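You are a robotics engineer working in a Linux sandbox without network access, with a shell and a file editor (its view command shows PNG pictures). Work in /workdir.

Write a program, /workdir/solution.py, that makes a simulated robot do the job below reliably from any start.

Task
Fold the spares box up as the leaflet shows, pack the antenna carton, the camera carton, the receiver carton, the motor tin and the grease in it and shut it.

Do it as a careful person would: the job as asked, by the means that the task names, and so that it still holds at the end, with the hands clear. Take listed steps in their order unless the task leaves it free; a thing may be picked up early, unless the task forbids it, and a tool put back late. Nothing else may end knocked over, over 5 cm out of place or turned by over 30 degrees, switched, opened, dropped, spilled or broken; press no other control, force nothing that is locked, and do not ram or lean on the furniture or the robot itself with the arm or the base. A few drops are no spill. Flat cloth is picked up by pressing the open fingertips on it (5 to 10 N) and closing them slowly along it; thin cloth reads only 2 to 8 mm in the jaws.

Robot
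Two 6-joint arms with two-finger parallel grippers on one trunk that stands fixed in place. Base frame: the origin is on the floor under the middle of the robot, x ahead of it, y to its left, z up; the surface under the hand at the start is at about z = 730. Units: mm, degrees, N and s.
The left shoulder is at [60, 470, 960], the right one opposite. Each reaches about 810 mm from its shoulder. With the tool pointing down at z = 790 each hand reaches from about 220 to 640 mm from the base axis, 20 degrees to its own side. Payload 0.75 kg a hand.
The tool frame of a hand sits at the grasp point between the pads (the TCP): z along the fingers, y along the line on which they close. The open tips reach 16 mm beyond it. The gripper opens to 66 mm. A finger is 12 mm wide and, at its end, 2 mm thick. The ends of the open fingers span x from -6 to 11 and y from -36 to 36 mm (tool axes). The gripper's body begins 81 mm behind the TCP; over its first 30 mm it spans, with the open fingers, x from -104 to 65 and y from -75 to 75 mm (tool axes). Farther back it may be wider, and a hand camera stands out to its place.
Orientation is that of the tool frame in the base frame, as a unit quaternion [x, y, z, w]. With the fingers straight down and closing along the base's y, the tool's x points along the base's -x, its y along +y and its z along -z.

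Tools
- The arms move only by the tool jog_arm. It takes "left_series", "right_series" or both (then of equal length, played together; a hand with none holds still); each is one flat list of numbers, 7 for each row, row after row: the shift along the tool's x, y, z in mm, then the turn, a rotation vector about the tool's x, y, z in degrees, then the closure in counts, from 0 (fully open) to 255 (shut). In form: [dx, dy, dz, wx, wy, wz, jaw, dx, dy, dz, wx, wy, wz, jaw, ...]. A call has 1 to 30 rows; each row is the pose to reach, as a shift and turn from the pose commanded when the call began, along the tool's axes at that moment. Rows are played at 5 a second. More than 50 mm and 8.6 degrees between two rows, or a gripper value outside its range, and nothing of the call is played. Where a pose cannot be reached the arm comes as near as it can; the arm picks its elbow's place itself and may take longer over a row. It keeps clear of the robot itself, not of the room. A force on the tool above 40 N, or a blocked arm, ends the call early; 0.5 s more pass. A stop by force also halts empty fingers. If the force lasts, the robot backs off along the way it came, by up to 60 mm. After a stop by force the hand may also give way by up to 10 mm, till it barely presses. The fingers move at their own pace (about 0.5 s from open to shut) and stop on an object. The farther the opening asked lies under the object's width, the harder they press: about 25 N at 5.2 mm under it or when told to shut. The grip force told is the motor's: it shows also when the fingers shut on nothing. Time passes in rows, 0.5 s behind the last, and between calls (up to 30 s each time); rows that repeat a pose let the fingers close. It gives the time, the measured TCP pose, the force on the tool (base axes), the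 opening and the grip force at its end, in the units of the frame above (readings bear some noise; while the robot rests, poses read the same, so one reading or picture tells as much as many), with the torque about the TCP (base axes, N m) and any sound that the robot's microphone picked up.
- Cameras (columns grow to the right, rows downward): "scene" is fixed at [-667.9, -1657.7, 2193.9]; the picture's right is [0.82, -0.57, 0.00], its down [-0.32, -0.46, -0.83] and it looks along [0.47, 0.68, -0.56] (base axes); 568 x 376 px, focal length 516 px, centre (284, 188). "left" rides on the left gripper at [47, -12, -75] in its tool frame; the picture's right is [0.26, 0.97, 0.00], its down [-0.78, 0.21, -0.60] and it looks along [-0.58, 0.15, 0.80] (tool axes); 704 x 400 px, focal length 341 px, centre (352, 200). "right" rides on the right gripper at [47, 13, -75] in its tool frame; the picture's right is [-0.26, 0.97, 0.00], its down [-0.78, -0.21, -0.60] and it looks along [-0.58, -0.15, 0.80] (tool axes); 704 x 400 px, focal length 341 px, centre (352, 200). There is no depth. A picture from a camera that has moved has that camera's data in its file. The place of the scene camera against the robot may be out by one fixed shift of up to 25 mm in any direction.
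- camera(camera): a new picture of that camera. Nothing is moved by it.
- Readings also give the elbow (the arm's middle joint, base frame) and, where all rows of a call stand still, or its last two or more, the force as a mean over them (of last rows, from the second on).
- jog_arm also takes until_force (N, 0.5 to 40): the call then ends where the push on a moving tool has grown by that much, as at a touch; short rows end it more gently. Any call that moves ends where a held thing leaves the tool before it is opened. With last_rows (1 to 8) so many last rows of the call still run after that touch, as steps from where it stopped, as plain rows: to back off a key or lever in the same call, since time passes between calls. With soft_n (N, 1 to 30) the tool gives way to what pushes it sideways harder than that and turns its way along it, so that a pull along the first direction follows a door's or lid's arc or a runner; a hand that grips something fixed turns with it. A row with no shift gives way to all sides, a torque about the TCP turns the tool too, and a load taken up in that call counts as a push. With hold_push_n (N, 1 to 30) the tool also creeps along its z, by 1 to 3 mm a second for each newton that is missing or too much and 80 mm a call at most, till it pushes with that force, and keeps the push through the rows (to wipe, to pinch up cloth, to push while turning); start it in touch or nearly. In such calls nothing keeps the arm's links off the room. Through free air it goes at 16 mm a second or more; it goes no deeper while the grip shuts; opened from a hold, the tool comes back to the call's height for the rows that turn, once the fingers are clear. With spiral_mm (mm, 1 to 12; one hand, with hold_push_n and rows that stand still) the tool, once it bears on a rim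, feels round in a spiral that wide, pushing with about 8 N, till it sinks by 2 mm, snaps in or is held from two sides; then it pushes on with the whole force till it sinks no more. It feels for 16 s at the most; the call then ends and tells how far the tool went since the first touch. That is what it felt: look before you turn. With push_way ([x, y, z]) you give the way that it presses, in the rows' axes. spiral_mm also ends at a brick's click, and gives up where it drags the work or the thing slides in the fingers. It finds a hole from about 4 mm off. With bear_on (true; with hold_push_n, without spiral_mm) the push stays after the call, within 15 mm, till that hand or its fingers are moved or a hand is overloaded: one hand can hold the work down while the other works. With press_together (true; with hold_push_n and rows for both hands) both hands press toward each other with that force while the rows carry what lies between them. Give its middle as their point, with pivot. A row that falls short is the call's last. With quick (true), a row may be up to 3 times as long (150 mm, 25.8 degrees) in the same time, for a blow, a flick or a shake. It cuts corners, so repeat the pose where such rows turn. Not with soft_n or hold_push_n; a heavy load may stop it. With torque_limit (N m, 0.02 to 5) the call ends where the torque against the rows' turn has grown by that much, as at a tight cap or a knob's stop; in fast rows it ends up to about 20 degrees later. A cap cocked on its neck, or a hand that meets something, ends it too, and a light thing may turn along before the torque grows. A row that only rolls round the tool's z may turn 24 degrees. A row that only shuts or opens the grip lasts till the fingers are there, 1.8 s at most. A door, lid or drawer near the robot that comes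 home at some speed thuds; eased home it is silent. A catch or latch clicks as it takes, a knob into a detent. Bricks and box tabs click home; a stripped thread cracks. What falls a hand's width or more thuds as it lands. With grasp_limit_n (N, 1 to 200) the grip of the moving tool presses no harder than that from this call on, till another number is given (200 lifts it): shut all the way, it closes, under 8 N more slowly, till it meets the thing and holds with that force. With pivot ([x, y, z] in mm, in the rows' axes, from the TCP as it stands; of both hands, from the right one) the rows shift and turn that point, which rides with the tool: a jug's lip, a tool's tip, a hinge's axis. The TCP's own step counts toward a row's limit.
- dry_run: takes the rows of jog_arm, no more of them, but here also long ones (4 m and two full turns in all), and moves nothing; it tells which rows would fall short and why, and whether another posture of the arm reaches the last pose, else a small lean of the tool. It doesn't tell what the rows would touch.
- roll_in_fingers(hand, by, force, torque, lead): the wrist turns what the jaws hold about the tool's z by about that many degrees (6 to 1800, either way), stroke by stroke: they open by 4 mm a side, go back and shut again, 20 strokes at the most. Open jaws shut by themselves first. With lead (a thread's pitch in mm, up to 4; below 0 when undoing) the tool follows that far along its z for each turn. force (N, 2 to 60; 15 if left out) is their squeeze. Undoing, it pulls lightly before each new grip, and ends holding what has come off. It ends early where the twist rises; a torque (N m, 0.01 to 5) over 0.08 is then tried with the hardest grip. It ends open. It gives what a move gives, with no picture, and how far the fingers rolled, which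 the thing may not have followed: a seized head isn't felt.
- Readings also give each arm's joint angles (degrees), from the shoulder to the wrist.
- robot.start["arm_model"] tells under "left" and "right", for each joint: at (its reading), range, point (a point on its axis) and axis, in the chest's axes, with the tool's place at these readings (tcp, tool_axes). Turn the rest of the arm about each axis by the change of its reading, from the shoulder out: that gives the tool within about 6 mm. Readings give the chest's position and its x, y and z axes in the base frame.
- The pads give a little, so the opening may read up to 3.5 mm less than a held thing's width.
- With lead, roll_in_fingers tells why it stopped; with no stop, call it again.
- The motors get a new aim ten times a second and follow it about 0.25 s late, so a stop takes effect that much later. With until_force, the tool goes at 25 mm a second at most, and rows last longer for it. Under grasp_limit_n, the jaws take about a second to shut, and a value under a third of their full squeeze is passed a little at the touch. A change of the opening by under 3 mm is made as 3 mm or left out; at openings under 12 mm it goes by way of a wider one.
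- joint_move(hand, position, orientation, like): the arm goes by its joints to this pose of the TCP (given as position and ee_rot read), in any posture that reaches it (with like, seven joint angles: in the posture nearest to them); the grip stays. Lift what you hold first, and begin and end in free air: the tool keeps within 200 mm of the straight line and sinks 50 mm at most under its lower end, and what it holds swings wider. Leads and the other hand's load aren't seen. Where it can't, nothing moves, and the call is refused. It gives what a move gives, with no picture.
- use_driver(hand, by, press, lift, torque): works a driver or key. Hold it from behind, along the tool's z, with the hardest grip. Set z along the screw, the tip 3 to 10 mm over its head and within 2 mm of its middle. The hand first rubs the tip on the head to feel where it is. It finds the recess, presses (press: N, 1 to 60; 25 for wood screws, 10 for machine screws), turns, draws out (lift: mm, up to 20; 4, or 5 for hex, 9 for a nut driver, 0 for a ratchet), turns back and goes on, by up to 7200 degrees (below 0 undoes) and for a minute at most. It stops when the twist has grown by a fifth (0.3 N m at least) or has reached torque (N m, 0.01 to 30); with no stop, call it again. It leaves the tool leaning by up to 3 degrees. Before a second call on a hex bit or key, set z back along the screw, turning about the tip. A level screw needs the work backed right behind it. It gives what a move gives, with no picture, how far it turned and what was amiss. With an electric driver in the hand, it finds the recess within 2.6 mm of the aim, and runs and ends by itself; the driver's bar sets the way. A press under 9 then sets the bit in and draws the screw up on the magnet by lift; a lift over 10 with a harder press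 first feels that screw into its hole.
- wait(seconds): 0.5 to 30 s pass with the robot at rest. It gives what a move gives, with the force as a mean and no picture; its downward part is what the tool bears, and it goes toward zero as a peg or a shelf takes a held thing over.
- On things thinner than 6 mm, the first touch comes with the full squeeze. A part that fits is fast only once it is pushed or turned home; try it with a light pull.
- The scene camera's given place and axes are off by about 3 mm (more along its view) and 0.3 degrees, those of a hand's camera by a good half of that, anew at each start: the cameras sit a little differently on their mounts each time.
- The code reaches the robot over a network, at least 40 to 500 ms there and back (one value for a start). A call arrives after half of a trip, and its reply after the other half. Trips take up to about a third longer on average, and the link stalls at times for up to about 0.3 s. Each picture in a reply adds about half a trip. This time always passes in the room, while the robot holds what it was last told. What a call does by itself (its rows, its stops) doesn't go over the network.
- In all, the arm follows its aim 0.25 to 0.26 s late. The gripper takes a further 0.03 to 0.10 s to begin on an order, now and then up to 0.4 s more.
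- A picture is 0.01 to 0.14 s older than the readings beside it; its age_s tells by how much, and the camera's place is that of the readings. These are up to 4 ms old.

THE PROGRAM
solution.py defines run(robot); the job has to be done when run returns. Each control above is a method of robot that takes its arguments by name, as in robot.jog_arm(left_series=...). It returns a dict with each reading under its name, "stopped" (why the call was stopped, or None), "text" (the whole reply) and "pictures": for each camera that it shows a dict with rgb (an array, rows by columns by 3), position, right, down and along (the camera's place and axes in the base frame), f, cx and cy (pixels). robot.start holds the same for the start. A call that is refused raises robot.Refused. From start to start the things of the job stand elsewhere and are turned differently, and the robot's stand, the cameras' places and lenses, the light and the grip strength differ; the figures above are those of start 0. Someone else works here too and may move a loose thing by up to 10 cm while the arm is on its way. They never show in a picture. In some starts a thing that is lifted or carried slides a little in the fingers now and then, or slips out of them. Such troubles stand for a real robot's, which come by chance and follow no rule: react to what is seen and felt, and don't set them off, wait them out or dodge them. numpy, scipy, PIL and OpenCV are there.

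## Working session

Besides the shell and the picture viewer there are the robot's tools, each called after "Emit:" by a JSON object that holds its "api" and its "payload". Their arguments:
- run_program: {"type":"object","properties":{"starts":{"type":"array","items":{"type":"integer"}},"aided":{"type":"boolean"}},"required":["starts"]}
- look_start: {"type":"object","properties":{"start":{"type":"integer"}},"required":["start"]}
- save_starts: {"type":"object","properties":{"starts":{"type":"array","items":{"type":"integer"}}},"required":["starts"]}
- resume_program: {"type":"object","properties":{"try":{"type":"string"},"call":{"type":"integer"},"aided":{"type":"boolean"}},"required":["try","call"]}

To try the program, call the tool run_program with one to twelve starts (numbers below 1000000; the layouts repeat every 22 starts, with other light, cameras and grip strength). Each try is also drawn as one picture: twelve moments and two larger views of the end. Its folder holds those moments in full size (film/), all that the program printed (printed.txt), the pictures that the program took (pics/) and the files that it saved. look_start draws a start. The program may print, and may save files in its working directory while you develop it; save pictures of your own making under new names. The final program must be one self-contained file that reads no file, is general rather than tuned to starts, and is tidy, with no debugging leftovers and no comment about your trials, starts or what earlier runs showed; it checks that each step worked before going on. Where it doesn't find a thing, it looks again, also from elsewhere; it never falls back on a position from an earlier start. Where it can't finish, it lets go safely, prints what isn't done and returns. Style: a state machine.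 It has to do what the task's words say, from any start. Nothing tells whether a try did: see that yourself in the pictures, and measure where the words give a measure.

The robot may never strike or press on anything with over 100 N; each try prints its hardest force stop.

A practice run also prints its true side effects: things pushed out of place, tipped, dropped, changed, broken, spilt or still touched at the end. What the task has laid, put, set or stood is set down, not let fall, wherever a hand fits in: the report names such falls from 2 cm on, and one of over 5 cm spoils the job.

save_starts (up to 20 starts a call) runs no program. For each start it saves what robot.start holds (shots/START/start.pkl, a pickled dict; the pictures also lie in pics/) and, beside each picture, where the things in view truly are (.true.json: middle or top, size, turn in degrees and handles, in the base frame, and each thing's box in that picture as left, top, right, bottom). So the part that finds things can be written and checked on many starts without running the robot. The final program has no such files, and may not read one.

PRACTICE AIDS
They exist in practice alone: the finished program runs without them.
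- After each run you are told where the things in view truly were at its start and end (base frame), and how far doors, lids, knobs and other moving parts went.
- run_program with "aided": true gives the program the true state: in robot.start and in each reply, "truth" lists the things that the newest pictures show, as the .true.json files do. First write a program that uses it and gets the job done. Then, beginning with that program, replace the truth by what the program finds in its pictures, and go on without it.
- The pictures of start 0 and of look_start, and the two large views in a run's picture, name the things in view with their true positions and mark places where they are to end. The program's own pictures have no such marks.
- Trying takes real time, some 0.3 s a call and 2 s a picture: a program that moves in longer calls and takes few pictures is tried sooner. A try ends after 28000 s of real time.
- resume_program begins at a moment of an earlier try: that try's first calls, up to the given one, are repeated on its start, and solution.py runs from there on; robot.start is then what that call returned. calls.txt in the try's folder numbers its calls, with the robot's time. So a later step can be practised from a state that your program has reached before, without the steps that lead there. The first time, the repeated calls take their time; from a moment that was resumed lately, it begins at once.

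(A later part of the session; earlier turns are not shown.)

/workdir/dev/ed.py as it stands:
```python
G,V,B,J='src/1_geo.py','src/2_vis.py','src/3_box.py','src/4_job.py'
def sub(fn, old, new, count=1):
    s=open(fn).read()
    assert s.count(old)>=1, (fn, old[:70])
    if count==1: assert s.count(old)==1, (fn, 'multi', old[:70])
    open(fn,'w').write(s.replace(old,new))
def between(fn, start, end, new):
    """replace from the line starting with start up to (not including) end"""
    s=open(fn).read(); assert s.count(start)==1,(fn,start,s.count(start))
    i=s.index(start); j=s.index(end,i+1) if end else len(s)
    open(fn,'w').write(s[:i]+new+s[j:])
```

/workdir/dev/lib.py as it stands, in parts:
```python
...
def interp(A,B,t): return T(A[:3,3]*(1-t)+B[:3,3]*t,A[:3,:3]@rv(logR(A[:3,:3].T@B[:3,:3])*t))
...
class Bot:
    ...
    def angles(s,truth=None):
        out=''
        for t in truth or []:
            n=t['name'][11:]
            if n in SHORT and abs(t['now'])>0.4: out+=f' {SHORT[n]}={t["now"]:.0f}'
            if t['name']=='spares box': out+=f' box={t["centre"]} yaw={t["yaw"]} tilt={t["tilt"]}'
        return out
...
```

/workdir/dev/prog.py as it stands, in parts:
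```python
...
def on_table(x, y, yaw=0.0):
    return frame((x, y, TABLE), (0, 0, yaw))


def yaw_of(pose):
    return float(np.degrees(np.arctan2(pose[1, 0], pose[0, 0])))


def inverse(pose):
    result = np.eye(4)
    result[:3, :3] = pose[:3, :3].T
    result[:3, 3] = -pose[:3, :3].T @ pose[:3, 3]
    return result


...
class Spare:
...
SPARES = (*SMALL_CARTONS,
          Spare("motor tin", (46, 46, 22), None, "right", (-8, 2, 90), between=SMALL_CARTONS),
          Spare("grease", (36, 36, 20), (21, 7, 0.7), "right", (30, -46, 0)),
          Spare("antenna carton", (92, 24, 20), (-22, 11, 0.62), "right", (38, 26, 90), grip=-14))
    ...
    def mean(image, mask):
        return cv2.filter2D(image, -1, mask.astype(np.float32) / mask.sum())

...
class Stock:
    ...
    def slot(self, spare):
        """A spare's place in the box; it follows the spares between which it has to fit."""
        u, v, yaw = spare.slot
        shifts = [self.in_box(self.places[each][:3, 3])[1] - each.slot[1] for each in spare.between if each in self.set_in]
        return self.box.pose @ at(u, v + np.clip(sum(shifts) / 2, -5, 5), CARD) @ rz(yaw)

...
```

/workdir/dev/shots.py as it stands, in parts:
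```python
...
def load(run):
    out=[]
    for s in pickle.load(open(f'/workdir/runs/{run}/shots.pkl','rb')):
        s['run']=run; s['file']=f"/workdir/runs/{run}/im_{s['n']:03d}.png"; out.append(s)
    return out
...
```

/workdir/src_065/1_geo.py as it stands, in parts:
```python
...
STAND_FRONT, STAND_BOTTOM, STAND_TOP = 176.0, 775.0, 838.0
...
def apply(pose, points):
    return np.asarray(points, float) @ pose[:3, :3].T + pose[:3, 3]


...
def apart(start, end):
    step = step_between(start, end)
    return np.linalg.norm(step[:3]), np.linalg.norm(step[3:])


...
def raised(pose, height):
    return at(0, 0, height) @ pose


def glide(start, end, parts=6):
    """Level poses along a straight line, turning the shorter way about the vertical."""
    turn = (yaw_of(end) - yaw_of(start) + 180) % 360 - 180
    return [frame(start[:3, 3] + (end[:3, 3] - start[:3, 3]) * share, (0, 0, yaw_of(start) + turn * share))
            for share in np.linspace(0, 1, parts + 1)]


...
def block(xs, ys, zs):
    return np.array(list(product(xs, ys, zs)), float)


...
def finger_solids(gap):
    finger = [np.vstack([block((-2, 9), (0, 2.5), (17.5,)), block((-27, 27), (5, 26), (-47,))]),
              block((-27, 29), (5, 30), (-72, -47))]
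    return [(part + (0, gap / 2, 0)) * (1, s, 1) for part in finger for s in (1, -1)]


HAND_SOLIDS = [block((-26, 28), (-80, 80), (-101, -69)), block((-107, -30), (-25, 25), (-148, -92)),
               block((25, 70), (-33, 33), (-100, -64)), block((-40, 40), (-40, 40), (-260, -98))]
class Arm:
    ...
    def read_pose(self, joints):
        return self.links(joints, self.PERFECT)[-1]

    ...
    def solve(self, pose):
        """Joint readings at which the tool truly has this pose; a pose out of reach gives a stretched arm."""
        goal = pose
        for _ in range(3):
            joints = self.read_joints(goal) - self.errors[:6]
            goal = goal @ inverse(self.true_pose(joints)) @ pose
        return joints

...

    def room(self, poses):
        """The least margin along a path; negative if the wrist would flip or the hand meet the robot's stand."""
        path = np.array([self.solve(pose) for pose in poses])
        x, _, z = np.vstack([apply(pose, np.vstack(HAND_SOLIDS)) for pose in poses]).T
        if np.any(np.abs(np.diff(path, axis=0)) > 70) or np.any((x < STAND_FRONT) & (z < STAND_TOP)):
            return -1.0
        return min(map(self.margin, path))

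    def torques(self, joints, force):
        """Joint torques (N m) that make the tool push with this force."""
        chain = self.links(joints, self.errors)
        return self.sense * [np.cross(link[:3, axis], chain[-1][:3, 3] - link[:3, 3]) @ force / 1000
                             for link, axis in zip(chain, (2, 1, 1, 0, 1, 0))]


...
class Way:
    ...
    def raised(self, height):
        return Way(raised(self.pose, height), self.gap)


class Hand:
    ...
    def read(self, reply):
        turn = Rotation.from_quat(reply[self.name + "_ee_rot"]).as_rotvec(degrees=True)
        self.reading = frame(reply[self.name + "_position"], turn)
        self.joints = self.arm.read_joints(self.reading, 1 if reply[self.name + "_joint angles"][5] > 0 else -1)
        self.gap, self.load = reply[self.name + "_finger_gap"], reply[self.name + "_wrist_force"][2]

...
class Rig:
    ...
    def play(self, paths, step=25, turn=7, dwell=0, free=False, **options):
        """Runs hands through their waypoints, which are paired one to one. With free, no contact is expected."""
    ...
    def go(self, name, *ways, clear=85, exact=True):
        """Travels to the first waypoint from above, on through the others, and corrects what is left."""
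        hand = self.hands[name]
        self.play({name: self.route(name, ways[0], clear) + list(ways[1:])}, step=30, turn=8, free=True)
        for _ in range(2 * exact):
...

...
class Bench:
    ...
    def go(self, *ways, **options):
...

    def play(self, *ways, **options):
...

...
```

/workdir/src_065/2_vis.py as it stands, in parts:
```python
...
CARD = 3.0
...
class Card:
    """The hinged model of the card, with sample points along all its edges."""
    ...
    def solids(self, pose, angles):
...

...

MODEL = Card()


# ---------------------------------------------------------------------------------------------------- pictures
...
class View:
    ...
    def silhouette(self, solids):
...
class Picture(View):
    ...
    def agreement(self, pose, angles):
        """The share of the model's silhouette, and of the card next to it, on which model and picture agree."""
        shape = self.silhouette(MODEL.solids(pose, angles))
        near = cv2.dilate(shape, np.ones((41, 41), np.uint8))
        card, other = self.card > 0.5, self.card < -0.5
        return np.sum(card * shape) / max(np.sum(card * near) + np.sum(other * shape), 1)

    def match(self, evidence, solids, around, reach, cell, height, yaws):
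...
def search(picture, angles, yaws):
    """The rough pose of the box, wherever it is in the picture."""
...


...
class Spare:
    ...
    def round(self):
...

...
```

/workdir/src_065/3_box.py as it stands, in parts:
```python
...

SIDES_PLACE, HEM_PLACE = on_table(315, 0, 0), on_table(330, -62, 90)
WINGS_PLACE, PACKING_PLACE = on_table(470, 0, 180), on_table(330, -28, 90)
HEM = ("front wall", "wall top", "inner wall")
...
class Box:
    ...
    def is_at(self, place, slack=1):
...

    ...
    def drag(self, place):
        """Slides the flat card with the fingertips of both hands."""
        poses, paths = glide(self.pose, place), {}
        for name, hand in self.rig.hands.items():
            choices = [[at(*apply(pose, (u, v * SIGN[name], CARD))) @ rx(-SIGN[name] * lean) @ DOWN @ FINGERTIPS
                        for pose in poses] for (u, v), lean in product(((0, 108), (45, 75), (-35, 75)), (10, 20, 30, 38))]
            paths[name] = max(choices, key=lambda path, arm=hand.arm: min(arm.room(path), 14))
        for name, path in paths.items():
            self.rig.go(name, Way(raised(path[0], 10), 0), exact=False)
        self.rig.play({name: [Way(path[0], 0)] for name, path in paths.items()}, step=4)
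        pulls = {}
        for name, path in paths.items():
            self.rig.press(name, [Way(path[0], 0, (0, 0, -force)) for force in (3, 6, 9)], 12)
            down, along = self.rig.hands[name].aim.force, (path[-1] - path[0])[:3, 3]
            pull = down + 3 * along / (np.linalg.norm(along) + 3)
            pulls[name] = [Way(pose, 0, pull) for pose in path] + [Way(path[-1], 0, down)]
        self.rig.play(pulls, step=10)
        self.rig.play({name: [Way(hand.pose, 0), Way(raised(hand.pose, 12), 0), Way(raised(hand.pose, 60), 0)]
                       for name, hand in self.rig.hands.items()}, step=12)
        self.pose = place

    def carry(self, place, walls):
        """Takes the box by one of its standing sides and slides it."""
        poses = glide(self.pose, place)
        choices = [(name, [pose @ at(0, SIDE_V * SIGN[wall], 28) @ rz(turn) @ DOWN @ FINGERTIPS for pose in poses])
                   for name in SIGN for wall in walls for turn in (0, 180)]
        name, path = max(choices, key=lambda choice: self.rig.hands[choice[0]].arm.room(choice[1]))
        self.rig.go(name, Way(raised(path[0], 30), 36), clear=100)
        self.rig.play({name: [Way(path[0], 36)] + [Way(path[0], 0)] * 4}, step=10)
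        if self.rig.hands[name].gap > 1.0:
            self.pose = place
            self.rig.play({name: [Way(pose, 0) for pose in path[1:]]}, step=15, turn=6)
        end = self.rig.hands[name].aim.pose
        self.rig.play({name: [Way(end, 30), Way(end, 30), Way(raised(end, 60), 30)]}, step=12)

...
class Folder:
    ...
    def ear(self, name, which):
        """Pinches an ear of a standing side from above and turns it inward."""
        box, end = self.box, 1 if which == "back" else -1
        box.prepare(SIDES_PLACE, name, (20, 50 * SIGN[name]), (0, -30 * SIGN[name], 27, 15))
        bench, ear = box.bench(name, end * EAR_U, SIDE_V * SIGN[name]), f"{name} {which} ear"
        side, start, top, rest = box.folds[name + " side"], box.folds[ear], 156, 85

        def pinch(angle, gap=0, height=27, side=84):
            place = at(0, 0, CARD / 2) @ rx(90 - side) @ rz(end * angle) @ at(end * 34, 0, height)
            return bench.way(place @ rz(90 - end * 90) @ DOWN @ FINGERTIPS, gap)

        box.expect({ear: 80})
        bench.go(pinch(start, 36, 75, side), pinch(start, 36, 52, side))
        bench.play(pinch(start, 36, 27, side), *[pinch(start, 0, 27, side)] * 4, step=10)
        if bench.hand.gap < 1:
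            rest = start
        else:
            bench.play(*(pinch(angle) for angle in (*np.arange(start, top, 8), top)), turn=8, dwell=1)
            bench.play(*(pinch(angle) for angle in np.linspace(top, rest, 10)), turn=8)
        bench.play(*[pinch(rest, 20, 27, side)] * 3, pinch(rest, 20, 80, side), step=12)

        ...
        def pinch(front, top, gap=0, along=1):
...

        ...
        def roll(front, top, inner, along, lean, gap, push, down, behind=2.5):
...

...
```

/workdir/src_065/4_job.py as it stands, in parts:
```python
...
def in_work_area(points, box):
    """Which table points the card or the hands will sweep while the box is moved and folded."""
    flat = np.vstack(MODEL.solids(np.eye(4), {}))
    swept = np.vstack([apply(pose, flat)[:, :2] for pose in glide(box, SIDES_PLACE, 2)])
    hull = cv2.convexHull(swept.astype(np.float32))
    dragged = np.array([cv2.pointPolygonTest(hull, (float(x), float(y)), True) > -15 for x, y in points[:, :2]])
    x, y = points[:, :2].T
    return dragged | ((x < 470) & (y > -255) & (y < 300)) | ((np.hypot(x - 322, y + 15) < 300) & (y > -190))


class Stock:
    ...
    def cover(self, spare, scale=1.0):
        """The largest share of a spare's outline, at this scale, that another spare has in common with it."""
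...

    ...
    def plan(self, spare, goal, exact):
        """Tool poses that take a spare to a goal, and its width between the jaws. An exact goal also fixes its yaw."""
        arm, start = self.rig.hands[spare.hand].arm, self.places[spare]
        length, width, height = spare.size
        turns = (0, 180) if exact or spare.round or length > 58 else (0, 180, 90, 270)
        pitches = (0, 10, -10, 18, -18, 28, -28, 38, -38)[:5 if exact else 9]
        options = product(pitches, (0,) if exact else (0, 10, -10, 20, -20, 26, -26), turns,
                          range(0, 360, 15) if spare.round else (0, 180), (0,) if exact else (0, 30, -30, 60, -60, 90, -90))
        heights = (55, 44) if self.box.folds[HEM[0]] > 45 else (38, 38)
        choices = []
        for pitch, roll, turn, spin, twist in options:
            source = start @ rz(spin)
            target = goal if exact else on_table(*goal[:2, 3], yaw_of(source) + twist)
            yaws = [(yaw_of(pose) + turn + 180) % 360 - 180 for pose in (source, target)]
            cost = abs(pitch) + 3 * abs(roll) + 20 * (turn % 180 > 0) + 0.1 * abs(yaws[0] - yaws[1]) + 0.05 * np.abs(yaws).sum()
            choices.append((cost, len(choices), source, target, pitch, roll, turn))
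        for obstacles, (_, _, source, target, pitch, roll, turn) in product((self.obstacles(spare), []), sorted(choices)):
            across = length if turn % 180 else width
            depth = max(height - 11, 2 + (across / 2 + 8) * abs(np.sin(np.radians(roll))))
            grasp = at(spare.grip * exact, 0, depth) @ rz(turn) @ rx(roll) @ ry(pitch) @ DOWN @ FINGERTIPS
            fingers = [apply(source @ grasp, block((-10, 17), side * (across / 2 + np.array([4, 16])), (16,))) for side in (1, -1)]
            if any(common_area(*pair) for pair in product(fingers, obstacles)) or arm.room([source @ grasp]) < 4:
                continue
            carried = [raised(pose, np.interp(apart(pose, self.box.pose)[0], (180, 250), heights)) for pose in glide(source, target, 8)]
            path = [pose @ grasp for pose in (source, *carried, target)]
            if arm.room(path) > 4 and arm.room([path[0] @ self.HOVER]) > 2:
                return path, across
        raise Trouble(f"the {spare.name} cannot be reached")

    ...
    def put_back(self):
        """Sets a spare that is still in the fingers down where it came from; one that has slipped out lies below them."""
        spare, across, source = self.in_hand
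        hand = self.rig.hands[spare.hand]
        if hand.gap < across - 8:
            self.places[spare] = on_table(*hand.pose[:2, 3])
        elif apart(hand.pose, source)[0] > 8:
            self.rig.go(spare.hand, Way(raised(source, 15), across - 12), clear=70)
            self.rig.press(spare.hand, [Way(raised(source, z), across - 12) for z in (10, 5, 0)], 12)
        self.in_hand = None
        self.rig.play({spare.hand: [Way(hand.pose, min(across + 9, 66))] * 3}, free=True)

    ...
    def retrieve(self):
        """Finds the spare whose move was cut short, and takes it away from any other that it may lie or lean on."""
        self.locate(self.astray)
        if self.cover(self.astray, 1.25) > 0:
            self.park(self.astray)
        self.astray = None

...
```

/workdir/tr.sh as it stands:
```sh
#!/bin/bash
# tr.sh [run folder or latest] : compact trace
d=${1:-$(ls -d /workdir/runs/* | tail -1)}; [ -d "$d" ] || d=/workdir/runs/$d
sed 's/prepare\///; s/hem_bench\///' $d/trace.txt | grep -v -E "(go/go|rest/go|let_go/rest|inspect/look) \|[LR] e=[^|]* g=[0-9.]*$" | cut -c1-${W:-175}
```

```bash
cd /workdir && W=200 ./tr.sh 065_start7 | awk '/== HEM 0/,/== FLAP 0/' | grep -E "==|=[0-9-]+$|fit|HEARD|STOP" | cut -c1-200 | head -70; echo; W=200 ./tr.sh 065_start14 | awk '/== SIDES 0/,/== EARS 0/' | grep -E "==|=[0-9-]+$|fit|box=" | cut -c1-200 | head -50
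```

```text
== HEM 0 at call 232
#238 528s bring/carry |R e=[-0.2 0.7 0.2] F=[1 2 6] g=1.8 box=[320 2 731]@-1 RS=90
  #242 fit trust=0.990 0.0s err=[-1.1 0.0 -0.8] LBE:97/92 RBE:97/92
  #248 fit trust=0.989 0.0s err=[0.3 0.1 -0.8] LBE:97/92 RBE:97/92
#256 566s raise_front/pry/push_on |L e=[2.1 -3.5 1.0] F=[0 6 21] g=0.0 |R e=[-9.5 -5.0 -25.9] F=[1 2 -5] g=63.9 IW=-1
== HEM 1 at call 258
  #260 fit trust=0.989 0.1s err=[0.1 0.0 -0.9] LBE:97/91 RBE:97/92 FW:-1/1
#268 590s raise_front/pry/push_on |L e=[2.3 -3.7 0.9] F=[-4 11 23] g=0.0 |R e=[-0.4 -11.8 -26.0] F=[5 -4 -2] g=65.1 FW=12 WT=15 IW=13
#269 594s raise_front/pry/push_on |L e=[2.2 -4.1 1.0] F=[-2 8 22] g=0.0 |R e=[-7.9 11.7 1.7] F=[1 2 -3] g=63.9 FW=0 WT=2 IW=-2
== HEM 2 at call 270
  #272 fit trust=0.990 0.2s err=[0.2 -0.4 -0.8] LBE:97/91 RBE:97/92 FW:-0/0
#277 612s raise_front/pry/push_on |L e=[2.4 -4.1 0.9] F=[-1 10 25] g=0.0 |R e=[-0.3 -10.7 -27.1] F=[5 -3 -3] g=64.9 FW=12 WT=18 IW=12
#278 616s raise_front/pry/push_on |L e=[2.3 -4.2 1.0] F=[-2 6 22] g=0.0 |R e=[-3.0 8.5 0.5] F=[2 1 -4] g=64.2 FW=37 RS=87 WT=16 IW=9 RFE=82
#279 618s raise_front/pry/push_on |L e=[2.4 -4.3 1.0] F=[-2 0 21] g=0.0 |R e=[2.5 0.5 -0.0] F=[5 4 -4] g=63.9 FW=13 WT=6 IW=0 RFE=80
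== HEM 3 at call 279
  #281 fit trust=0.988 0.2s err=[0.0 0.2 -1.0] LBE:97/91 RBE:97/91 FW:14/13 WT:0/6
#286 627s pry/press/press |R e=[-1.7 -1.7 0.8] F=[-7 -6 10] g=64.2 FW=11
#288 635s raise_front/pry/push_on |L e=[2.3 -4.7 1.0] F=[-4 8 21] g=0.0 |R e=[-7.0 -0.8 -23.5] F=[4 4 -7] g=64.2 FW=34 WT=11 IW=5
#289 639s raise_front/pry/push_on |L e=[2.3 -4.8 1.1] F=[-1 4 20] g=0.0 |R e=[-7.4 9.7 0.6] F=[2 2 -5] g=64.2 LFE=81 FW=46 RS=85 RFE=82
#290 642s raise_front/pry/push_on |L e=[2.5 -4.9 1.0] F=[1 0 22] g=0.0 |R e=[0.1 0.7 0.9] F=[5 4 -4] g=63.9 LS=84 FW=19 WT=6 IW=1 RFE=80
== HEM 4 at call 290
#291 644s inspect/look |R e=[0.1 -0.6 1.6] F=[-4 -8 -1] g=63.9 LFE=80
  #292 fit trust=0.988 0.2s err=[-0.2 -0.3 -1.0] LBE:97/91 RBE:97/91 FW:21/19 WT:0/6
#293 648s sweep/go/go |R e=[2.2 0.4 1.2] F=[-2 -2 4] g=38.9 FW=15 WT=5 IW=-0
#296 656s raise_front/sweep |R e=[-0.4 -8.2 -1.6] F=[-3 -6 2] g=39.1 LFE=87 FW=78 RS=83 WT=11 IW=4 RFE=88
#297 658s raise_front/sweep |R e=[-0.5 -1.3 -1.3] F=[-5 -8 0] g=39.1 LFE=88 FW=84 RFE=89
#298 662s raise_front/sweep |R e=[-1.6 -2.5 -2.3] F=[-1 0 -5] g=38.9 LS=82 FW=41 WT=7 IW=1 RFE=80
== HEM 5 at call 298
#299 665s inspect/look |R e=[-1.4 -1.9 -2.7] F=[-4 -6 -1] g=66.0 LFE=80
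  #300 fit trust=0.987 0.2s err=[-0.1 0.4 -1.2] LBE:97/91 RBE:97/91 FW:45/41 WT:0/7
#304 673s crease_wall_top |R e=[0.1 -1.2 0.2] F=[-6 -5 3] g=2.3 FW=46 WT=-0 IW=-2
#305 677s crease_wall_top |R e=[0.9 -1.0 5.1] F=[-7 -8 9] g=2.3 FW=19 WT=85 IW=3
#306 680s crease_wall_top |R e=[-0.4 0.6 1.4] F=[4 5 -2] g=20.2 FW=31 WT=42 IW=2
== HEM 6 at call 306
  #308 fit trust=0.988 0.2s err=[-0.1 -0.3 -1.0] LBE:97/91 RBE:97/91 FW:30/31 WT:41/42 IW:5/2
  #318 fit trust=0.989 0.1s err=[0.6 -0.5 -0.9] LBE:97/91 RBE:97/91 IW:5/1
#321 709s lock_hem/roll_hem |R e=[-1.2 2.0 -2.3] F=[-4 -3 5] g=36.6 LFE=90 FW=88 RS=90 WT=98 IW=43 RFE=90
#322 711s lock_hem/insist/insist |R e=[0.7 -1.8 -0.9] F=[-5 -7 4] g=29.4 IW=57
#323 712s lock_hem/insist/insist |R e=[0.8 -1.9 -0.5] F=[1 -0 6] g=24.2 FW=90 WT=86 IW=75
#324 713s lock_hem/insist/insist |R e=[1.0 -4.4 0.5] F=[2 2 5] g=14.5 WT=69 IW=104
#325 714s lock_hem/insist/insist |R e=[1.4 -4.8 0.0] F=[2 0 4] g=8.7 WT=72 IW=108
#328 717s lock_hem/insist/insist |R e=[1.4 -2.9 0.0] F=[-5 -8 10] g=8.5 WT=74 IW=106
#329 718s lock_hem/insist/insist |R e=[1.3 -3.0 -0.3] F=[-6 -9 11] g=8.7 WT=77 IW=103
#331 722s lock_hem/insist/insist |R e=[1.7 -2.9 -0.5] F=[1 -1 -4] g=8.5 WT=78 IW=102
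#332 723s lock_hem/insist/insist |R e=[0.7 -1.1 -1.7] F=[-4 -7 2] g=30.6 FW=90 IW=101
#334 725s lock_hem/insist/insist |R e=[2.9 -4.7 -2.3] F=[4 4 -0] g=14.5 WT=80 IW=100
#335 726s lock_hem/insist/insist |R e=[3.2 -4.8 -1.9] F=[4 2 0] g=8.5 HEARD click, click FW=90 IW=100
#342 736s lock_hem |R e=[-0.3 -2.0 -2.4] F=[-0 -1 -5] g=24.6 FW=90 IW=99
#344 740s lock_hem |R e=[0.0 -2.2 -1.6] F=[0 1 -4] g=0.0 WT=94 IW=85
== HEM 7 at call 344
#345 742s inspect/look |R e=[0.4 1.3 -1.4] F=[1 3 -4] g=65.5 LS=90
  #346 fit trust=0.993 0.1s err=[0.1 0.1 -0.8] LS:86/90 LFE:84/90 RFE:83/90 LBE:97/91 RBE:97/91 WT:90/94 IW:89/85
== FLAP 0 at call 346

== SIDES 0 at call 106
  #108 fit trust=0.993 0.0s err=[-0.1 -0.2 -0.1]
#115 251s bring/drag |L e=[-0.9 -2.9 1.6] F=[-5 4 3] g=0.0 |R e=[-7.5 6.5 0.8] F=[-6 -1 12] g=0.0 box=[339 19 731]@-22
  #119 fit trust=0.000 0.0s err=[-31.7 -5.6 16.3]
  #119 fit trust=0.991 0.0s err=[1.0 0.7 -0.3]
#123 269s bring/drag |L e=[0.6 0.1 1.4] F=[-7 7 9] g=0.0 |R e=[0.4 -1.1 0.6] F=[-3 -6 7] g=0.0 box=[340 17 731]@-23
#126 274s bring/drag |L e=[3.9 0.9 1.3] F=[4 -3 0] g=0.0 |R e=[1.8 -1.1 0.5] F=[3 4 2] g=0.0 box=[320 3 731]@-5
  #130 fit trust=0.992 0.0s err=[-0.1 0.4 0.2]
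#137 296s bring/drag |L e=[6.2 2.2 1.5] F=[7 -5 -1] g=0.0 |R e=[-0.7 1.5 0.6] F=[-1 0 7] g=0.0 box=[318 3 731]@-3
  #141 fit trust=0.992 0.0s err=[-0.4 -0.7 0.1]
#147 314s press/press |L e=[1.7 -1.2 1.2] F=[-4 6 24] g=0.0 box=[319 1 731]@-3
  #149 fit trust=0.991 0.0s err=[0.3 0.7 -0.0]
#158 334s side/pry/push_on |L e=[2.0 -2.1 1.2] F=[-2 12 21] g=0.0 |R e=[-1.0 5.3 6.1] F=[2 -5 6] g=66.1 RS=54
#159 336s side/pry/push_on |L e=[2.0 -2.1 1.2] F=[-4 6 23] g=0.0 |R e=[-0.3 1.2 0.5] F=[6 5 -5] g=65.8 RS=23
== SIDES 1 at call 159
  #161 fit trust=0.989 0.2s err=[0.1 -0.5 0.1] RS:34/23 RFE:-6/0 RBE:-6/0
#169 349s side/pry/push_on |L e=[2.3 -2.5 1.1] F=[-3 13 21] g=0.0 |R e=[-6.3 8.2 0.8] F=[-4 -13 5] g=66.1 RS=25
#170 356s side/pry/push_on |L e=[0.8 -5.0 1.2] F=[-0 7 18] g=0.0 |R e=[-12.5 10.8 -4.1] F=[6 6 -8] g=66.1 box=[317 -2 731]@-5 RS=68
#171 358s side/pry/push_on |L e=[0.9 -4.8 1.4] F=[1 -3 17] g=0.0 |R e=[0.1 -0.0 -1.7] F=[6 6 -3] g=65.8 RS=34
== SIDES 2 at call 171
  #173 fit trust=0.989 0.2s err=[-1.1 0.5 -0.2] RS:39/34 RFE:-5/0 RBE:-3/0
#179 369s side/pry/push_on |L e=[1.0 -5.4 1.2] F=[1 8 18] g=0.0 |R e=[-10.6 15.3 3.0] F=[-3 -7 2] g=66.1 RS=38
#180 371s side/pry/push_on |L e=[0.9 -5.3 1.3] F=[2 -3 17] g=0.0 |R e=[-0.6 -0.1 -0.9] F=[6 6 -5] g=65.8 RS=34
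#182 380s side/sweep |R e=[-0.1 3.7 3.9] F=[-3 -5 13] g=19.9 RBE=-18 RS=143 RFE=-18
#183 381s sweep/press/press |R e=[-0.1 3.4 3.6] F=[-5 -8 12] g=15.7 RBE=-28 RS=147 RFE=-28
#184 382s sweep/press/press |R e=[0.1 2.6 2.4] F=[-4 -6 12] g=12.6 RBE=-46 RS=151 RFE=-46
#185 383s sweep/press/press |R e=[-0.1 2.4 2.4] F=[-4 -8 11] g=12.6 RBE=-57 RS=155 RFE=-57
#186 384s sweep/press/press |R e=[0.1 2.1 1.8] F=[-4 -6 12] g=12.6 RBE=-70 RS=158 RFE=-70
#187 385s sweep/press/press |R e=[-0.1 2.0 3.1] F=[-7 -10 16] g=12.6 RBE=-76 RS=160 RFE=-76
#188 386s sweep/press/press |R e=[-0.0 1.7 4.7] F=[-8 -14 21] g=12.9 RBE=-79 RS=161 RFE=-79
#190 390s side/sweep |R e=[-0.6 -1.6 -2.3] F=[-0 -1 -6] g=63.7 RBE=-40 RS=93 RFE=-40
== SIDES 3 at call 190
  #192 fit trust=0.988 0.2s err=[0.8 -0.7 -0.2] RS:92/93 RFE:-40/-40 RBE:-41/-40
#199 412s bring/carry |R e=[-0.4 -0.3 -1.7] F=[-1 -1 7] g=1.8 RS=91
#200 414s bring/carry |R e=[-0.4 -0.5 -1.2] F=[-3 -5 1] g=1.8 box=[313 2 732]@-1
  #205 fit trust=0.990 0.0s err=[-0.5 -0.5 0.6]
  #211 fit trust=0.990 0.0s err=[0.6 0.7 0.6]
#218 449s side/pry/push_on |L e=[0.4 0.8 0.0] F=[-4 20 7] g=66.1 |R e=[2.2 1.9 0.9] F=[-2 -13 20] g=0.0 box=[315 4 731]@-1
#219 456s side/pry/push_on |L e=[0.4 0.3 -0.2] F=[4 6 3] g=66.1 |R e=[2.3 2.2 0.8] F=[0 -9 19] g=0.0 LS=42
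#220 458s side/pry/push_on |L e=[-0.4 -0.4 -1.6] F=[5 -6 -4] g=65.5 |R e=[2.4 2.3 0.9] F=[-3 -4 20] g=0.0 LS=16
#224 467s side/sweep |L e=[1.0 -3.0 3.9] F=[-3 7 13] g=20.3 LBE=-20 LS=144 LFE=-20
#225 469s sweep/press/press |L e=[1.3 -3.0 2.9] F=[-2 6 13] g=16.4 LBE=-31 LS=148 LFE=-31
#226 470s sweep/press/press |L e=[1.2 -2.2 2.1] F=[-3 6 11] g=13.3 LBE=-49 LS=152 LFE=-49
#227 471s sweep/press/press |L e=[1.0 -1.6 1.5] F=[-2 6 11] g=13.3 LBE=-62 LS=156 LFE=-62
#228 472s sweep/press/press |L e=[1.0 -1.2 2.0] F=[-5 7 12] g=12.9 LBE=-72 LS=159 LFE=-72
#229 472s sweep/press/press |L e=[1.0 -0.9 3.3] F=[-5 10 17] g=13.3 LBE=-77 LS=161 LFE=-77
#230 473s sweep/press/press |L e=[1.2 -0.4 5.2] F=[-8 14 22] g=13.6 LBE=-79 LFE=-79
#231 474s sweep/press/press |L e=[1.5 -0.1 7.3] F=[-9 17 27] g=13.6 LS=162
#232 478s side/sweep |L e=[-0.7 0.4 -2.1] F=[-0 -1 -6] g=64.0 LBE=-40 LS=93 LFE=-40
== SIDES 4 at call 232
```

```bash
cd /workdir && cat > dev/stats.py <<'EOF'
import sys,glob,re,numpy as np
for d in sorted(glob.glob('/workdir/runs/'+sys.argv[1]+'_*')):
    L=open(d+'/trace.txt').read().split('\n')
    F=[]; 
    for l in L:
        for m in re.finditer(r'F=\[(\S+) (\S+) (\S+)\]',l): F.append((np.linalg.norm([float(x) for x in m.groups()]),l.split()[0],l.split()[2]))
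    F.sort(reverse=True)
    tr=[(float(m.group(1)),l.split()[0]) for l in L for m in [re.search(r'trust=(\S+)',l)] if m]
    print(d.split('/')[-1],'maxF',[(round(f),n,w[-22:]) for f,n,w in F[:2]],'lowtrust',[(t,n) for t,n in tr if t<0.945][:6],'notseen',sum('NOT SEEN' in l for l in L),'stops',sum('STOPPED' in l for l in L), 'misfit',max([int(m.group(1)) for l in L for m in [re.search(r'misfit=(\d+)',l)] if m] or [0]))
EOF
python dev/stats.py 065
```

```text
065_start1 maxF [(33, '#146', 'sweep/press/press'), (32, '#135', 'side/pry/push_on')] lowtrust [(0.918, '#573'), (0.918, '#573'), (0.912, '#575'), (0.912, '#575'), (0.917, '#577'), (0.917, '#577')] notseen 1 stops 0 misfit 4
065_start10 maxF [(32, '#155', 'sweep/press/press'), (31, '#142', 'side/pry/push_on')] lowtrust [(0.913, '#611'), (0.913, '#611'), (0.919, '#613'), (0.919, '#613'), (0.918, '#615'), (0.918, '#615')] notseen 2 stops 0 misfit 4
065_start11 maxF [(35, '#153', 'sweep/press/press'), (30, '#227', 'prepare/press/press')] lowtrust [(0.938, '#463'), (0.938, '#463'), (0.918, '#483'), (0.917, '#483'), (0.913, '#485'), (0.913, '#485')] notseen 0 stops 0 misfit 11
065_start12 maxF [(35, '#159', 'sweep/press/press'), (33, '#190', 'sweep/press/press')] lowtrust [(0.912, '#542'), (0.912, '#542'), (0.91, '#544'), (0.91, '#544'), (0.912, '#546'), (0.912, '#546')] notseen 0 stops 1 misfit 6
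065_start14 maxF [(33, '#231', 'sweep/press/press'), (31, '#430', 'wing/pry/push_on')] lowtrust [(0.0, '#119'), (0.0, '#532'), (0.941, '#532')] notseen 0 stops 1 misfit 4
065_start15 maxF [(34, '#426', 'wing/pry/push_on'), (34, '#418', 'prepare/press/press')] lowtrust [(0.922, '#531'), (0.922, '#531'), (0.923, '#533'), (0.923, '#533'), (0.925, '#535'), (0.924, '#535')] notseen 0 stops 0 misfit 4
065_start16 maxF [(36, '#449', 'wing/pry/push_on'), (32, '#408', 'wing/pry/push_on')] lowtrust [(0.916, '#543'), (0.916, '#543'), (0.918, '#545'), (0.918, '#545'), (0.919, '#547'), (0.919, '#547')] notseen 0 stops 0 misfit 4
065_start5 maxF [(34, '#163', 'sweep/press/press'), (33, '#132', 'sweep/press/press')] lowtrust [(0.0, '#94'), (0.944, '#530'), (0.915, '#548'), (0.914, '#548'), (0.916, '#550'), (0.916, '#550')] notseen 0 stops 0 misfit 4
065_start6 maxF [(37, '#427', 'wing/pry/push_on'), (34, '#174', 'sweep/press/press')] lowtrust [(0.916, '#505'), (0.915, '#505'), (0.918, '#507'), (0.918, '#507'), (0.918, '#509'), (0.918, '#509')] notseen 1 stops 1 misfit 3
065_start7 maxF [(34, '#170', 'sweep/press/press'), (30, '#127', 'side/pry/push_on')] lowtrust [(0.944, '#507'), (0.919, '#525'), (0.919, '#525'), (0.919, '#527'), (0.918, '#527'), (0.921, '#529')] notseen 1 stops 0 misfit 3
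065_start8 maxF [(33, '#200', 'sweep/press/press'), (33, '#170', 'sweep/press/press')] lowtrust [(0.914, '#580'), (0.914, '#580'), (0.914, '#582'), (0.914, '#582'), (0.917, '#584'), (0.916, '#584')] notseen 0 stops 0 misfit 7
065_start9 maxF [(33, '#154', 'sweep/press/press'), (31, '#401', 'wing/pry/push_on')] lowtrust [(0.941, '#458'), (0.916, '#476'), (0.916, '#476'), (0.918, '#478'), (0.918, '#478'), (0.919, '#480')] notseen 0 stops 0 misfit 3
```

```bash
cd /workdir && cat > dev/packstats.py <<'EOF'
import sys,glob,re,pickle,numpy as np
sys.path.insert(0,'/workdir/dev')
from prog import *
np.set_printoptions(precision=1,suppress=True,linewidth=200)
rows={s.name:[] for s in SPARES}
for d in sorted(glob.glob('/workdir/runs/'+sys.argv[1]+'_*')):
    S=pickle.load(open(d+'/shots.pkl','rb'))
    L=open(d+'/trace.txt').read()
    m=re.search(r'== SHUT 0 at call (\d+)',L)
    if not m: continue
    T=[s for s in S if s['n']<=int(m.group(1))][-1]['T']; t=T['spares box']; box=on_table(*t['centre'][:2],t['yaw']+90)
    o=d.split('_')[-1].ljust(8)
    for s in SPARES:
        p=inverse(box)@on_table(*T[s.name]['centre'][:2],T[s.name]['yaw']); e=p[:2,3]-s.slot[:2]; rows[s.name].append(e)
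        o+=f' {s.name[:4]} {e[0]:5.1f} {e[1]:5.1f} {0 if s.round else (yaw_of(p)-s.slot[2]+90)%180-90:3.0f}'
    print(o)
for k,v in rows.items(): print(k,np.mean(v,0),np.std(v,0))
EOF
python dev/packstats.py 065; for s in 6 12; do W=200 ./tr.sh 065_start$s | awk '/== PACK 0/,/== SHUT 0/' | grep -E "arrive|pack/move \|" | cut -c1-170; done
```

```text
start1   came   1.0   2.0   0 rece   1.0   0.0   0 moto  -3.0   0.0   0 grea  -1.0   1.0   0 ante  -1.0  -2.0   0
start10  came   5.0   3.0   0 rece  -1.0  -2.0   0 moto  -3.0  -1.0   0 grea   1.0   0.0   0 ante  -2.0  -2.0   0
start11  came   2.8   1.7   0 rece   2.2  -1.2   0 moto  -4.0  -2.2   0 grea   0.8   0.5   0 ante  -0.4  -1.3   0
start12  came   0.0   1.0  -1 rece   2.0  -1.0  -1 moto  -2.0  -3.0   0 grea   0.0   1.0   0 ante  -1.0  -2.0  -1
start15  came   2.2   1.3   0 rece  -0.2  -1.7  -1 moto  -3.0  -2.8   0 grea  -1.8   0.5   0 ante  -2.6  -2.6  -1
start16  came   2.8   1.7   0 rece   2.2  -0.2   0 moto  -5.0  -0.2   0 grea  -0.2   1.5   0 ante  -2.4  -0.4   0
start5   came   1.0   0.0   0 rece   4.0   0.0   0 moto  -6.0  -1.0   0 grea  -1.0   2.0   0 ante  -2.0   0.0   0
start6   came   1.0   2.0   0 rece   2.0  -1.0   0 moto  -2.0  -2.0   0 grea   0.0   0.0   0 ante   0.0   1.0   0
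start7   came   1.3   2.3   0 rece   0.8   0.2   0 moto  -2.0   0.2   0 grea  -0.8   0.5   0 ante  -0.6  -0.6  -1
start8   came   0.0   2.0   1 rece  -0.0  -1.0   0 moto  -2.0   2.0   0 grea   0.0   1.0   0 ante  -2.0  -1.0   0
start9   came   0.0   2.0   2 rece  -0.0   0.0   1 moto -10.0  -1.0   0 grea  -2.0   1.0   0 ante  -3.0   0.0   1
camera carton [1.5 1.7] [1.5 0.7]
receiver carton [ 1.2 -0.7] [1.4 0.7]
motor tin [-3.8 -1. ] [2.3 1.4]
grease [-0.5  0.8] [0.9 0.6]
antenna carton [-1.5 -1. ] [0.9 1.1]
#465 1036s pack/move |L e=[-0.5 1.4 -0.9] F=[-1 0 -5] g=36.9 camera=[336 360 783]@54/1
#466 1042s pack/move |L e=[-0.7 2.7 -3.1] F=[-8 11 0] g=36.9 camera=[373 -48 794]@90/1
#467 1043s move/arrive/lower |L e=[-0.1 -1.8 0.1] F=[1 -2 2] g=36.9 camera=[374 -53 782]@90
#468 1044s move/arrive/lower |L e=[0.6 -0.9 -0.1] F=[1 -2 2] g=36.9 camera=[375 -52 769]@90
#469 1046s move/arrive/lower |L e=[2.3 -0.5 1.2] F=[0 -1 2] g=36.9 camera=[376 -51 744]@91
#470 1048s pack/move |L e=[1.1 0.9 1.2] F=[2 -1 -4] g=42.9 box=[333 -34 732]@90
#480 1068s pack/move |L e=[-0.4 -0.8 -0.4] F=[-2 1 -6] g=32.1 receiver=[335 445 783]@168
#481 1073s pack/move |L e=[-4.2 0.1 -1.2] F=[-5 10 0] g=32.1 receiver=[282 -48 795]@90
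#482 1074s move/arrive/lower |L e=[0.2 -0.4 -0.5] F=[1 -2 2] g=32.1 receiver=[287 -48 780]@90
#483 1075s move/arrive/lower |L e=[0.7 -1.0 1.5] F=[0 -1 2] g=32.1 receiver=[287 -49 770]@90
#484 1077s move/arrive/lower |L e=[-0.2 0.8 1.0] F=[-4 7 5] g=32.1 receiver=[286 -47 742]@91
#485 1081s pack/move |L e=[0.2 0.3 0.3] F=[1 -2 -5] g=39.1
#496 1100s pack/move |R e=[0.5 0.2 -0.1] F=[-0 0 -6] g=44.5 motor=[408 -422 784]@-92
#497 1105s pack/move |R e=[-0.1 -0.3 -1.0] F=[-5 -10 1] g=44.5 motor=[330 -5 797]@-91
#498 1106s move/arrive/lower |R e=[0.8 0.2 0.8] F=[0 1 2] g=44.5 motor=[331 -5 784]@-92/1
#499 1108s move/arrive/lower |R e=[0.4 -1.2 -0.7] F=[-0 -1 2] g=44.5 motor=[331 -6 767]@-91
#500 1109s move/arrive/lower |R e=[-0.4 -2.1 -1.7] F=[-3 -5 2] g=44.5 motor=[330 -7 746]@-91
#501 1111s pack/move |R e=[1.3 0.3 -0.2] F=[5 10 -5] g=44.5 motor=[332 -42 747]@-91
#502 1112s move/arrive/lower |R e=[1.3 0.2 1.4] F=[1 1 3] g=44.5 motor=[332 -42 744]@-91
#503 1114s pack/move |R e=[1.3 -0.5 1.0] F=[0 1 -5] g=50.5
#519 1141s pack/move |R e=[0.2 -0.0 -0.2] F=[-1 -0 -5] g=34.8 grease=[393 -335 784]@27
#520 1145s pack/move |R e=[-1.8 -0.6 -0.4] F=[-7 -11 0] g=34.8 grease=[376 -5 796]@27
#521 1146s move/arrive/lower |R e=[0.3 2.0 0.5] F=[-7 -8 2] g=34.8 grease=[378 -3 782]@28
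#522 1147s move/arrive/lower |R e=[0.2 -0.2 0.4] F=[-1 -2 3] g=34.8 grease=[377 -5 769]@28
#523 1149s move/arrive/lower |R e=[0.6 0.3 1.2] F=[1 1 5] g=34.8 grease=[378 -5 743]@27
#524 1152s pack/move |R e=[1.1 0.7 0.5] F=[1 1 -5] g=40.9
#542 1186s pack/move |R e=[-0.7 -0.1 -0.4] F=[0 1 -5] g=22.4 antenna=[547 -234 783]@53
#543 1190s pack/move |R e=[-0.8 -1.2 0.5] F=[-6 -9 1] g=22.4 antenna=[306 2 798]@1
#544 1191s move/arrive/lower |R e=[-0.7 -0.6 -0.9] F=[-0 -0 2] g=22.4 antenna=[306 3 781]@1
#545 1192s move/arrive/lower |R e=[-0.9 1.1 0.4] F=[-5 -9 2] g=22.4 antenna=[306 5 770]@0
#546 1193s move/arrive/lower |R e=[-1.2 -0.0 0.7] F=[-3 -5 6] g=22.4 antenna=[305 4 743]@0/1
#547 1196s pack/move |R e=[-0.7 1.0 0.9] F=[1 2 -5] g=29.4 motor=[332 -44 744]@-90
#502 1020s pack/move |L e=[-0.5 0.9 -1.6] F=[-2 0 -5] g=37.0 camera=[450 325 783]@92
#503 1026s pack/move |L e=[-1.3 -0.6 -1.8] F=[-8 12 1] g=37.0 camera=[368 -51 796]@90
#504 1026s move/arrive/lower |L e=[1.1 0.2 -0.6] F=[2 -3 2] g=37.0 camera=[371 -50 782]@89
#505 1028s move/arrive/lower |L e=[1.3 0.4 0.7] F=[2 -2 2] g=37.0 camera=[371 -50 770]@90
#506 1029s move/arrive/lower |L e=[0.7 0.6 0.9] F=[1 -2 3] g=37.0 camera=[370 -50 744]@89
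#507 1032s pack/move |L e=[1.1 0.9 0.3] F=[2 -4 -4] g=42.9
#517 1049s pack/move |L e=[-0.9 -0.9 -3.4] F=[-0 0 -6] g=32.0 receiver=[337 432 780]@17
#518 1055s pack/move |L e=[-2.7 -0.9 -1.6] F=[-5 12 1] g=32.0 receiver=[277 -45 795]@89
#519 1056s move/arrive/lower |L e=[-0.5 -1.3 -0.9] F=[1 -3 2] g=32.0 receiver=[279 -46 780]@89
#520 1057s move/arrive/lower |L e=[0.3 0.2 -1.2] F=[1 -1 2] g=32.0 receiver=[280 -44 767]@89
#521 1058s move/arrive/lower |L e=[0.9 0.5 0.4] F=[1 -2 5] g=32.0 receiver=[280 -44 742]@89
#522 1061s pack/move |L e=[1.5 0.1 -0.8] F=[0 -0 -4] g=38.9
#533 1080s pack/move |R e=[-0.6 -1.5 -0.8] F=[0 -0 -6] g=44.6 motor=[443 -316 784]@109
#534 1084s pack/move |R e=[-0.7 -1.9 -1.7] F=[-6 -9 1] g=44.6 motor=[325 -4 796]@113/1
#535 1084s move/arrive/lower |R e=[0.4 -0.1 -0.5] F=[0 0 2] g=44.6 motor=[327 -2 782]@112
#536 1086s move/arrive/lower |R e=[1.1 1.4 1.3] F=[1 1 2] g=44.6 motor=[328 -1 769]@112
#537 1087s move/arrive/lower |R e=[0.4 -0.2 -0.2] F=[-1 -1 2] g=44.6 motor=[327 -3 747]@112
#538 1089s pack/move |R e=[0.5 -0.5 -1.5] F=[6 10 -5] g=44.6 motor=[327 -41 746]@113
#539 1089s move/arrive/lower |R e=[0.9 -0.1 1.9] F=[-1 -1 5] g=44.6 motor=[327 -40 744]@113/1
#540 1092s pack/move |R e=[1.5 -0.7 0.2] F=[0 2 -5] g=51.5
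#556 1118s pack/move |R e=[0.3 0.1 -0.6] F=[1 -0 -6] g=35.0 grease=[505 -468 783]@144
#557 1124s pack/move |R e=[-0.8 -0.8 -1.0] F=[-7 -11 0] g=35.0 grease=[371 -4 794]@144/1
#558 1125s move/arrive/lower |R e=[2.0 -0.2 -1.1] F=[-1 -2 2] g=35.0 grease=[374 -3 779]@144
#559 1126s move/arrive/lower |R e=[0.7 0.3 0.1] F=[-1 -1 2] g=35.0 grease=[372 -3 767]@144
#560 1127s move/arrive/lower |R e=[-0.2 1.0 2.8] F=[1 1 4] g=35.0 grease=[371 -2 743]@144
#561 1130s pack/move |R e=[-1.4 1.0 -0.5] F=[2 2 -4] g=40.9
#577 1157s pack/move |R e=[-0.6 0.7 -0.9] F=[-1 -0 -6] g=22.4 antenna=[417 -419 783]@122
#578 1162s pack/move |R e=[-0.9 0.1 0.1] F=[-7 -10 0] g=22.4 antenna=[301 5 796]@180/1
#579 1163s move/arrive/lower |R e=[-0.4 1.1 0.6] F=[1 2 3] g=22.4 antenna=[301 7 781]@180/1
#580 1164s move/arrive/lower |R e=[1.0 -0.1 -0.3] F=[2 1 2] g=22.4 antenna=[303 5 768]@179
#581 1166s move/arrive/lower |R e=[0.7 0.1 2.0] F=[0 0 7] g=22.4 antenna=[302 6 743]@179
#582 1168s pack/move |R e=[0.4 -0.2 -1.5] F=[1 1 -4] g=29.4 motor=[327 -42 744]@113
```

```bash
cd /workdir && cat > dev/layout.py <<'EOF'
import numpy as np,itertools,sys
from scipy.optimize import minimize
from multiprocessing import Pool
IT=[('antenna',92,24,20),('camera',46,38,21),('receiver',56,34,18),('tin',46,46,22),('grease',36,36,20)]
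def R(a): a=np.radians(a); return np.array([[np.cos(a),-np.sin(a)],[np.sin(a),np.cos(a)]])
def rect(x0,x1,y0,y1): return np.array([[x0,y0],[x1,y0],[x1,y1],[x0,y1]],float)
ANG=np.radians(np.arange(0,360,7.5)); D=np.c_[np.cos(ANG),np.sin(ANG)]
def sup(P,r=0): return (P@D.T).max(0)+r
def sep(a,b): return (-np.roll(b,-24)-a).max()
WALLS=[sup(rect(-90,-52.4,-99,99)),sup(rect(-90,60,82,120)),sup(rect(-90,60,-120,-82)),sup(rect(56.5,59.5,34,90)),sup(rect(56.5,59.5,-90,-34))]
def finger(across,h,s,g):
    w=5.5+21.5*h/64; return rect(g-w,g+w,s*across/2,s*(across/2+2.5+23.5*h/64))
def margins(x,turns,names=False):
    out=[];placed=[]
    for (n,L,W,H),(u,v,a,g),t in zip(IT,x.reshape(5,4),turns):
        c=np.array([u,v]); rnd=L==W
        if t: L,W=W,L
        body=sup(c[None],W/2) if rnd else sup(rect(-L/2,L/2,-W/2,W/2)@R(a).T+c)
        g=0 if rnd else np.tanh(g/10)*(L/2-15)*0.5
        for k,w in enumerate(WALLS): out.append((sep(body,w),n,'wall',k))
        out+=[(46-body[24]+4,n,'flap',0),(72-body[12]+3,n,'wingL',0),(72-body[36]+3,n,'wingR',0),(59-body[0],n,'back',0)]
        for m,b,h in placed: out.append((sep(body,b),n,m,0))
        for s in (1,-1):
            for k,w in enumerate(WALLS):
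                out.append((sep(sup(finger(W+5,46-(H-8),s,g)@R(a).T+c),w)+(6 if k<3 else 2.5),n,'fwall',k))
            for m,b,h in placed: out.append((sep(sup(finger(W-1,h-(H-11),s,g)@R(a).T+c),b),n,'f'+m,s))
        placed.append((n,body,H))
    return out if names else np.array([o[0] for o in out])
def one(seed):
    r=np.random.default_rng(seed); turns=(0,r.integers(2),0,0,0)
    x=np.c_[r.uniform(-35,40,5),r.uniform(-55,55,5),np.r_[r.choice([0,90],3),r.uniform(0,180,2)],np.zeros(5)].ravel()
    for k in (0.15,0.5):
        x=minimize(lambda x:np.log(np.exp(-k*margins(x,turns)).sum())/k,x,method='L-BFGS-B',options=dict(maxiter=40)).x
        if margins(x,turns).min()<-4: break
    return margins(x,turns).min(),turns,x
if __name__=='__main__':
    res=sorted(Pool(2).map(one,range(int(sys.argv[1]))),key=lambda r:-r[0])
    np.set_printoptions(precision=0,suppress=True,linewidth=200)
    for m,t,x in res[:14]: print(f'{m:.1f}',t[1],*[f'{n[0][:3]}{p[:3]}' for n,p in zip(IT,x.reshape(5,4))])
EOF
nproc; time python dev/layout.py 260
```

```text
2
Still running in the background as job /tmp/bash_jobs.1000/5da3f56d8bb4 (pid 9730)./workdir/dev/layout.py:33: RuntimeWarning: overflow encountered in exp
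  x=minimize(lambda x:np.log(np.exp(-k*margins(x,turns)).sum())/k,x,method='L-BFGS-B',options=dict(maxiter=40)).x
scipy/optimize/_numdiff.py:686: RuntimeWarning: invalid value encountered in subtract
  df = [f_eval - f0 for f_eval in f_evals]
```

```bash
cd /workdir && cat > /tmp/e.py <<'EOF'
import sys; sys.path.insert(0,'/workdir/dev')
from ed import *
between(G,'    def room(self, poses):','    def torques(self','''    def room(self, poses, gap=66):
        """The least margin along a path: degrees to a joint limit, or mm to the stand that the robot keeps clear of."""
        path = np.array([self.solve(pose) for pose in poses])
        if np.any(np.abs(np.diff(path, axis=0)) > 70):
            return -99.0
        points = np.vstack([(solid[:, None] * share + solid * (1 - share)).reshape(-1, 3)
                            for solid in HAND_SOLIDS + finger_solids(gap) for share in (0.25, 0.5)])
        x, _, z = np.vstack([apply(self.read_pose(joints), points) for joints in path]).T
        return min(*map(self.margin, path), np.maximum(x - STAND_FRONT, z - STAND_TOP).min())

''')
sub(B,'min(arm.room(path), 14)','min(arm.room(path, 0), 14)')
sub(B,'.arm.room(choice[1]))','.arm.room(choice[1], 36))')
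sub(B,'on_table(315, 0, 0)','on_table(324, 0, 0)')
sub(J,'np.hypot(x - 322, y + 15)','np.hypot(x - 326, y + 15)')
sub(B,'bench.go(pinch(start, 36, 75, side), pinch(start, 36, 52, side))','bench.go(pinch(start, 32, 75, side), pinch(start, 32, 52, side))')
sub(B,'bench.play(pinch(start, 36, 27, side),','bench.play(pinch(start, 32, 27, side),')
sub(V,'''        """The share of the model's silhouette, and of the card next to it, on which model and picture agree."""
        shape = self.silhouette(MODEL.solids(pose, angles))
        near = cv2.dilate(shape, np.ones((41, 41), np.uint8))
        card, other = self.card > 0.5, self.card < -0.5
''','''        """The share of the model's silhouette, and of the card next to it, on which model and picture agree."""
        shape = self.silhouette(MODEL.solids(pose, angles))
        near = cv2.dilate(shape, np.ones((41, 41), np.uint8))
        contents = self.silhouette([apply(pose, CONTENTS)] * (angles["front wall"] > 80 > angles["back wall"]))
        card, other = self.card > 0.5, (self.card < -0.5) & (contents == 0)
''')
sub(V,'MODEL = Card()\n','MODEL = Card()\nCONTENTS = block((-46, 56), (-74, 74), (CARD, 25))\n')
sub(J,'''        heights = (55, 44) if self.box.folds[HEM[0]] > 45 else (38, 38)
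''','''        clear = 68 if self.box.folds[HEM[0]] > 45 else 42
''')
sub(J,'''            carried = [raised(pose, np.interp(apart(pose, self.box.pose)[0], (180, 250), heights)) for pose in glide(source, target, 8)]
            path = [pose @ grasp for pose in (source, *carried, target)]
            if arm.room(path) > 4 and''','''            path = [pose @ grasp for pose in (source, *(raised(pose, clear) for pose in glide(source, target)), target)]
            if arm.room(path, across + 16) > 4 and''')
sub(J,'or arm.room([source @ grasp]) < 4:','or arm.room([source @ grasp], across + 16) < 4:')
sub(J,'across - 12), clear=70)','across - 12), clear=85)')
sub(J,'''        if self.cover(self.astray, 1.25) > 0:
''','''        if self.cover(self.astray, 1.25) > 0 or not (self.box.folds[HEM[0]] < 45 or self.box.is_at(PACKING_PLACE, 2.5)):
''')
EOF
python /tmp/e.py; sleep 200; cat /tmp/bash_jobs.1000/5da3f56d8bb4/stdout
```

```text
2
```

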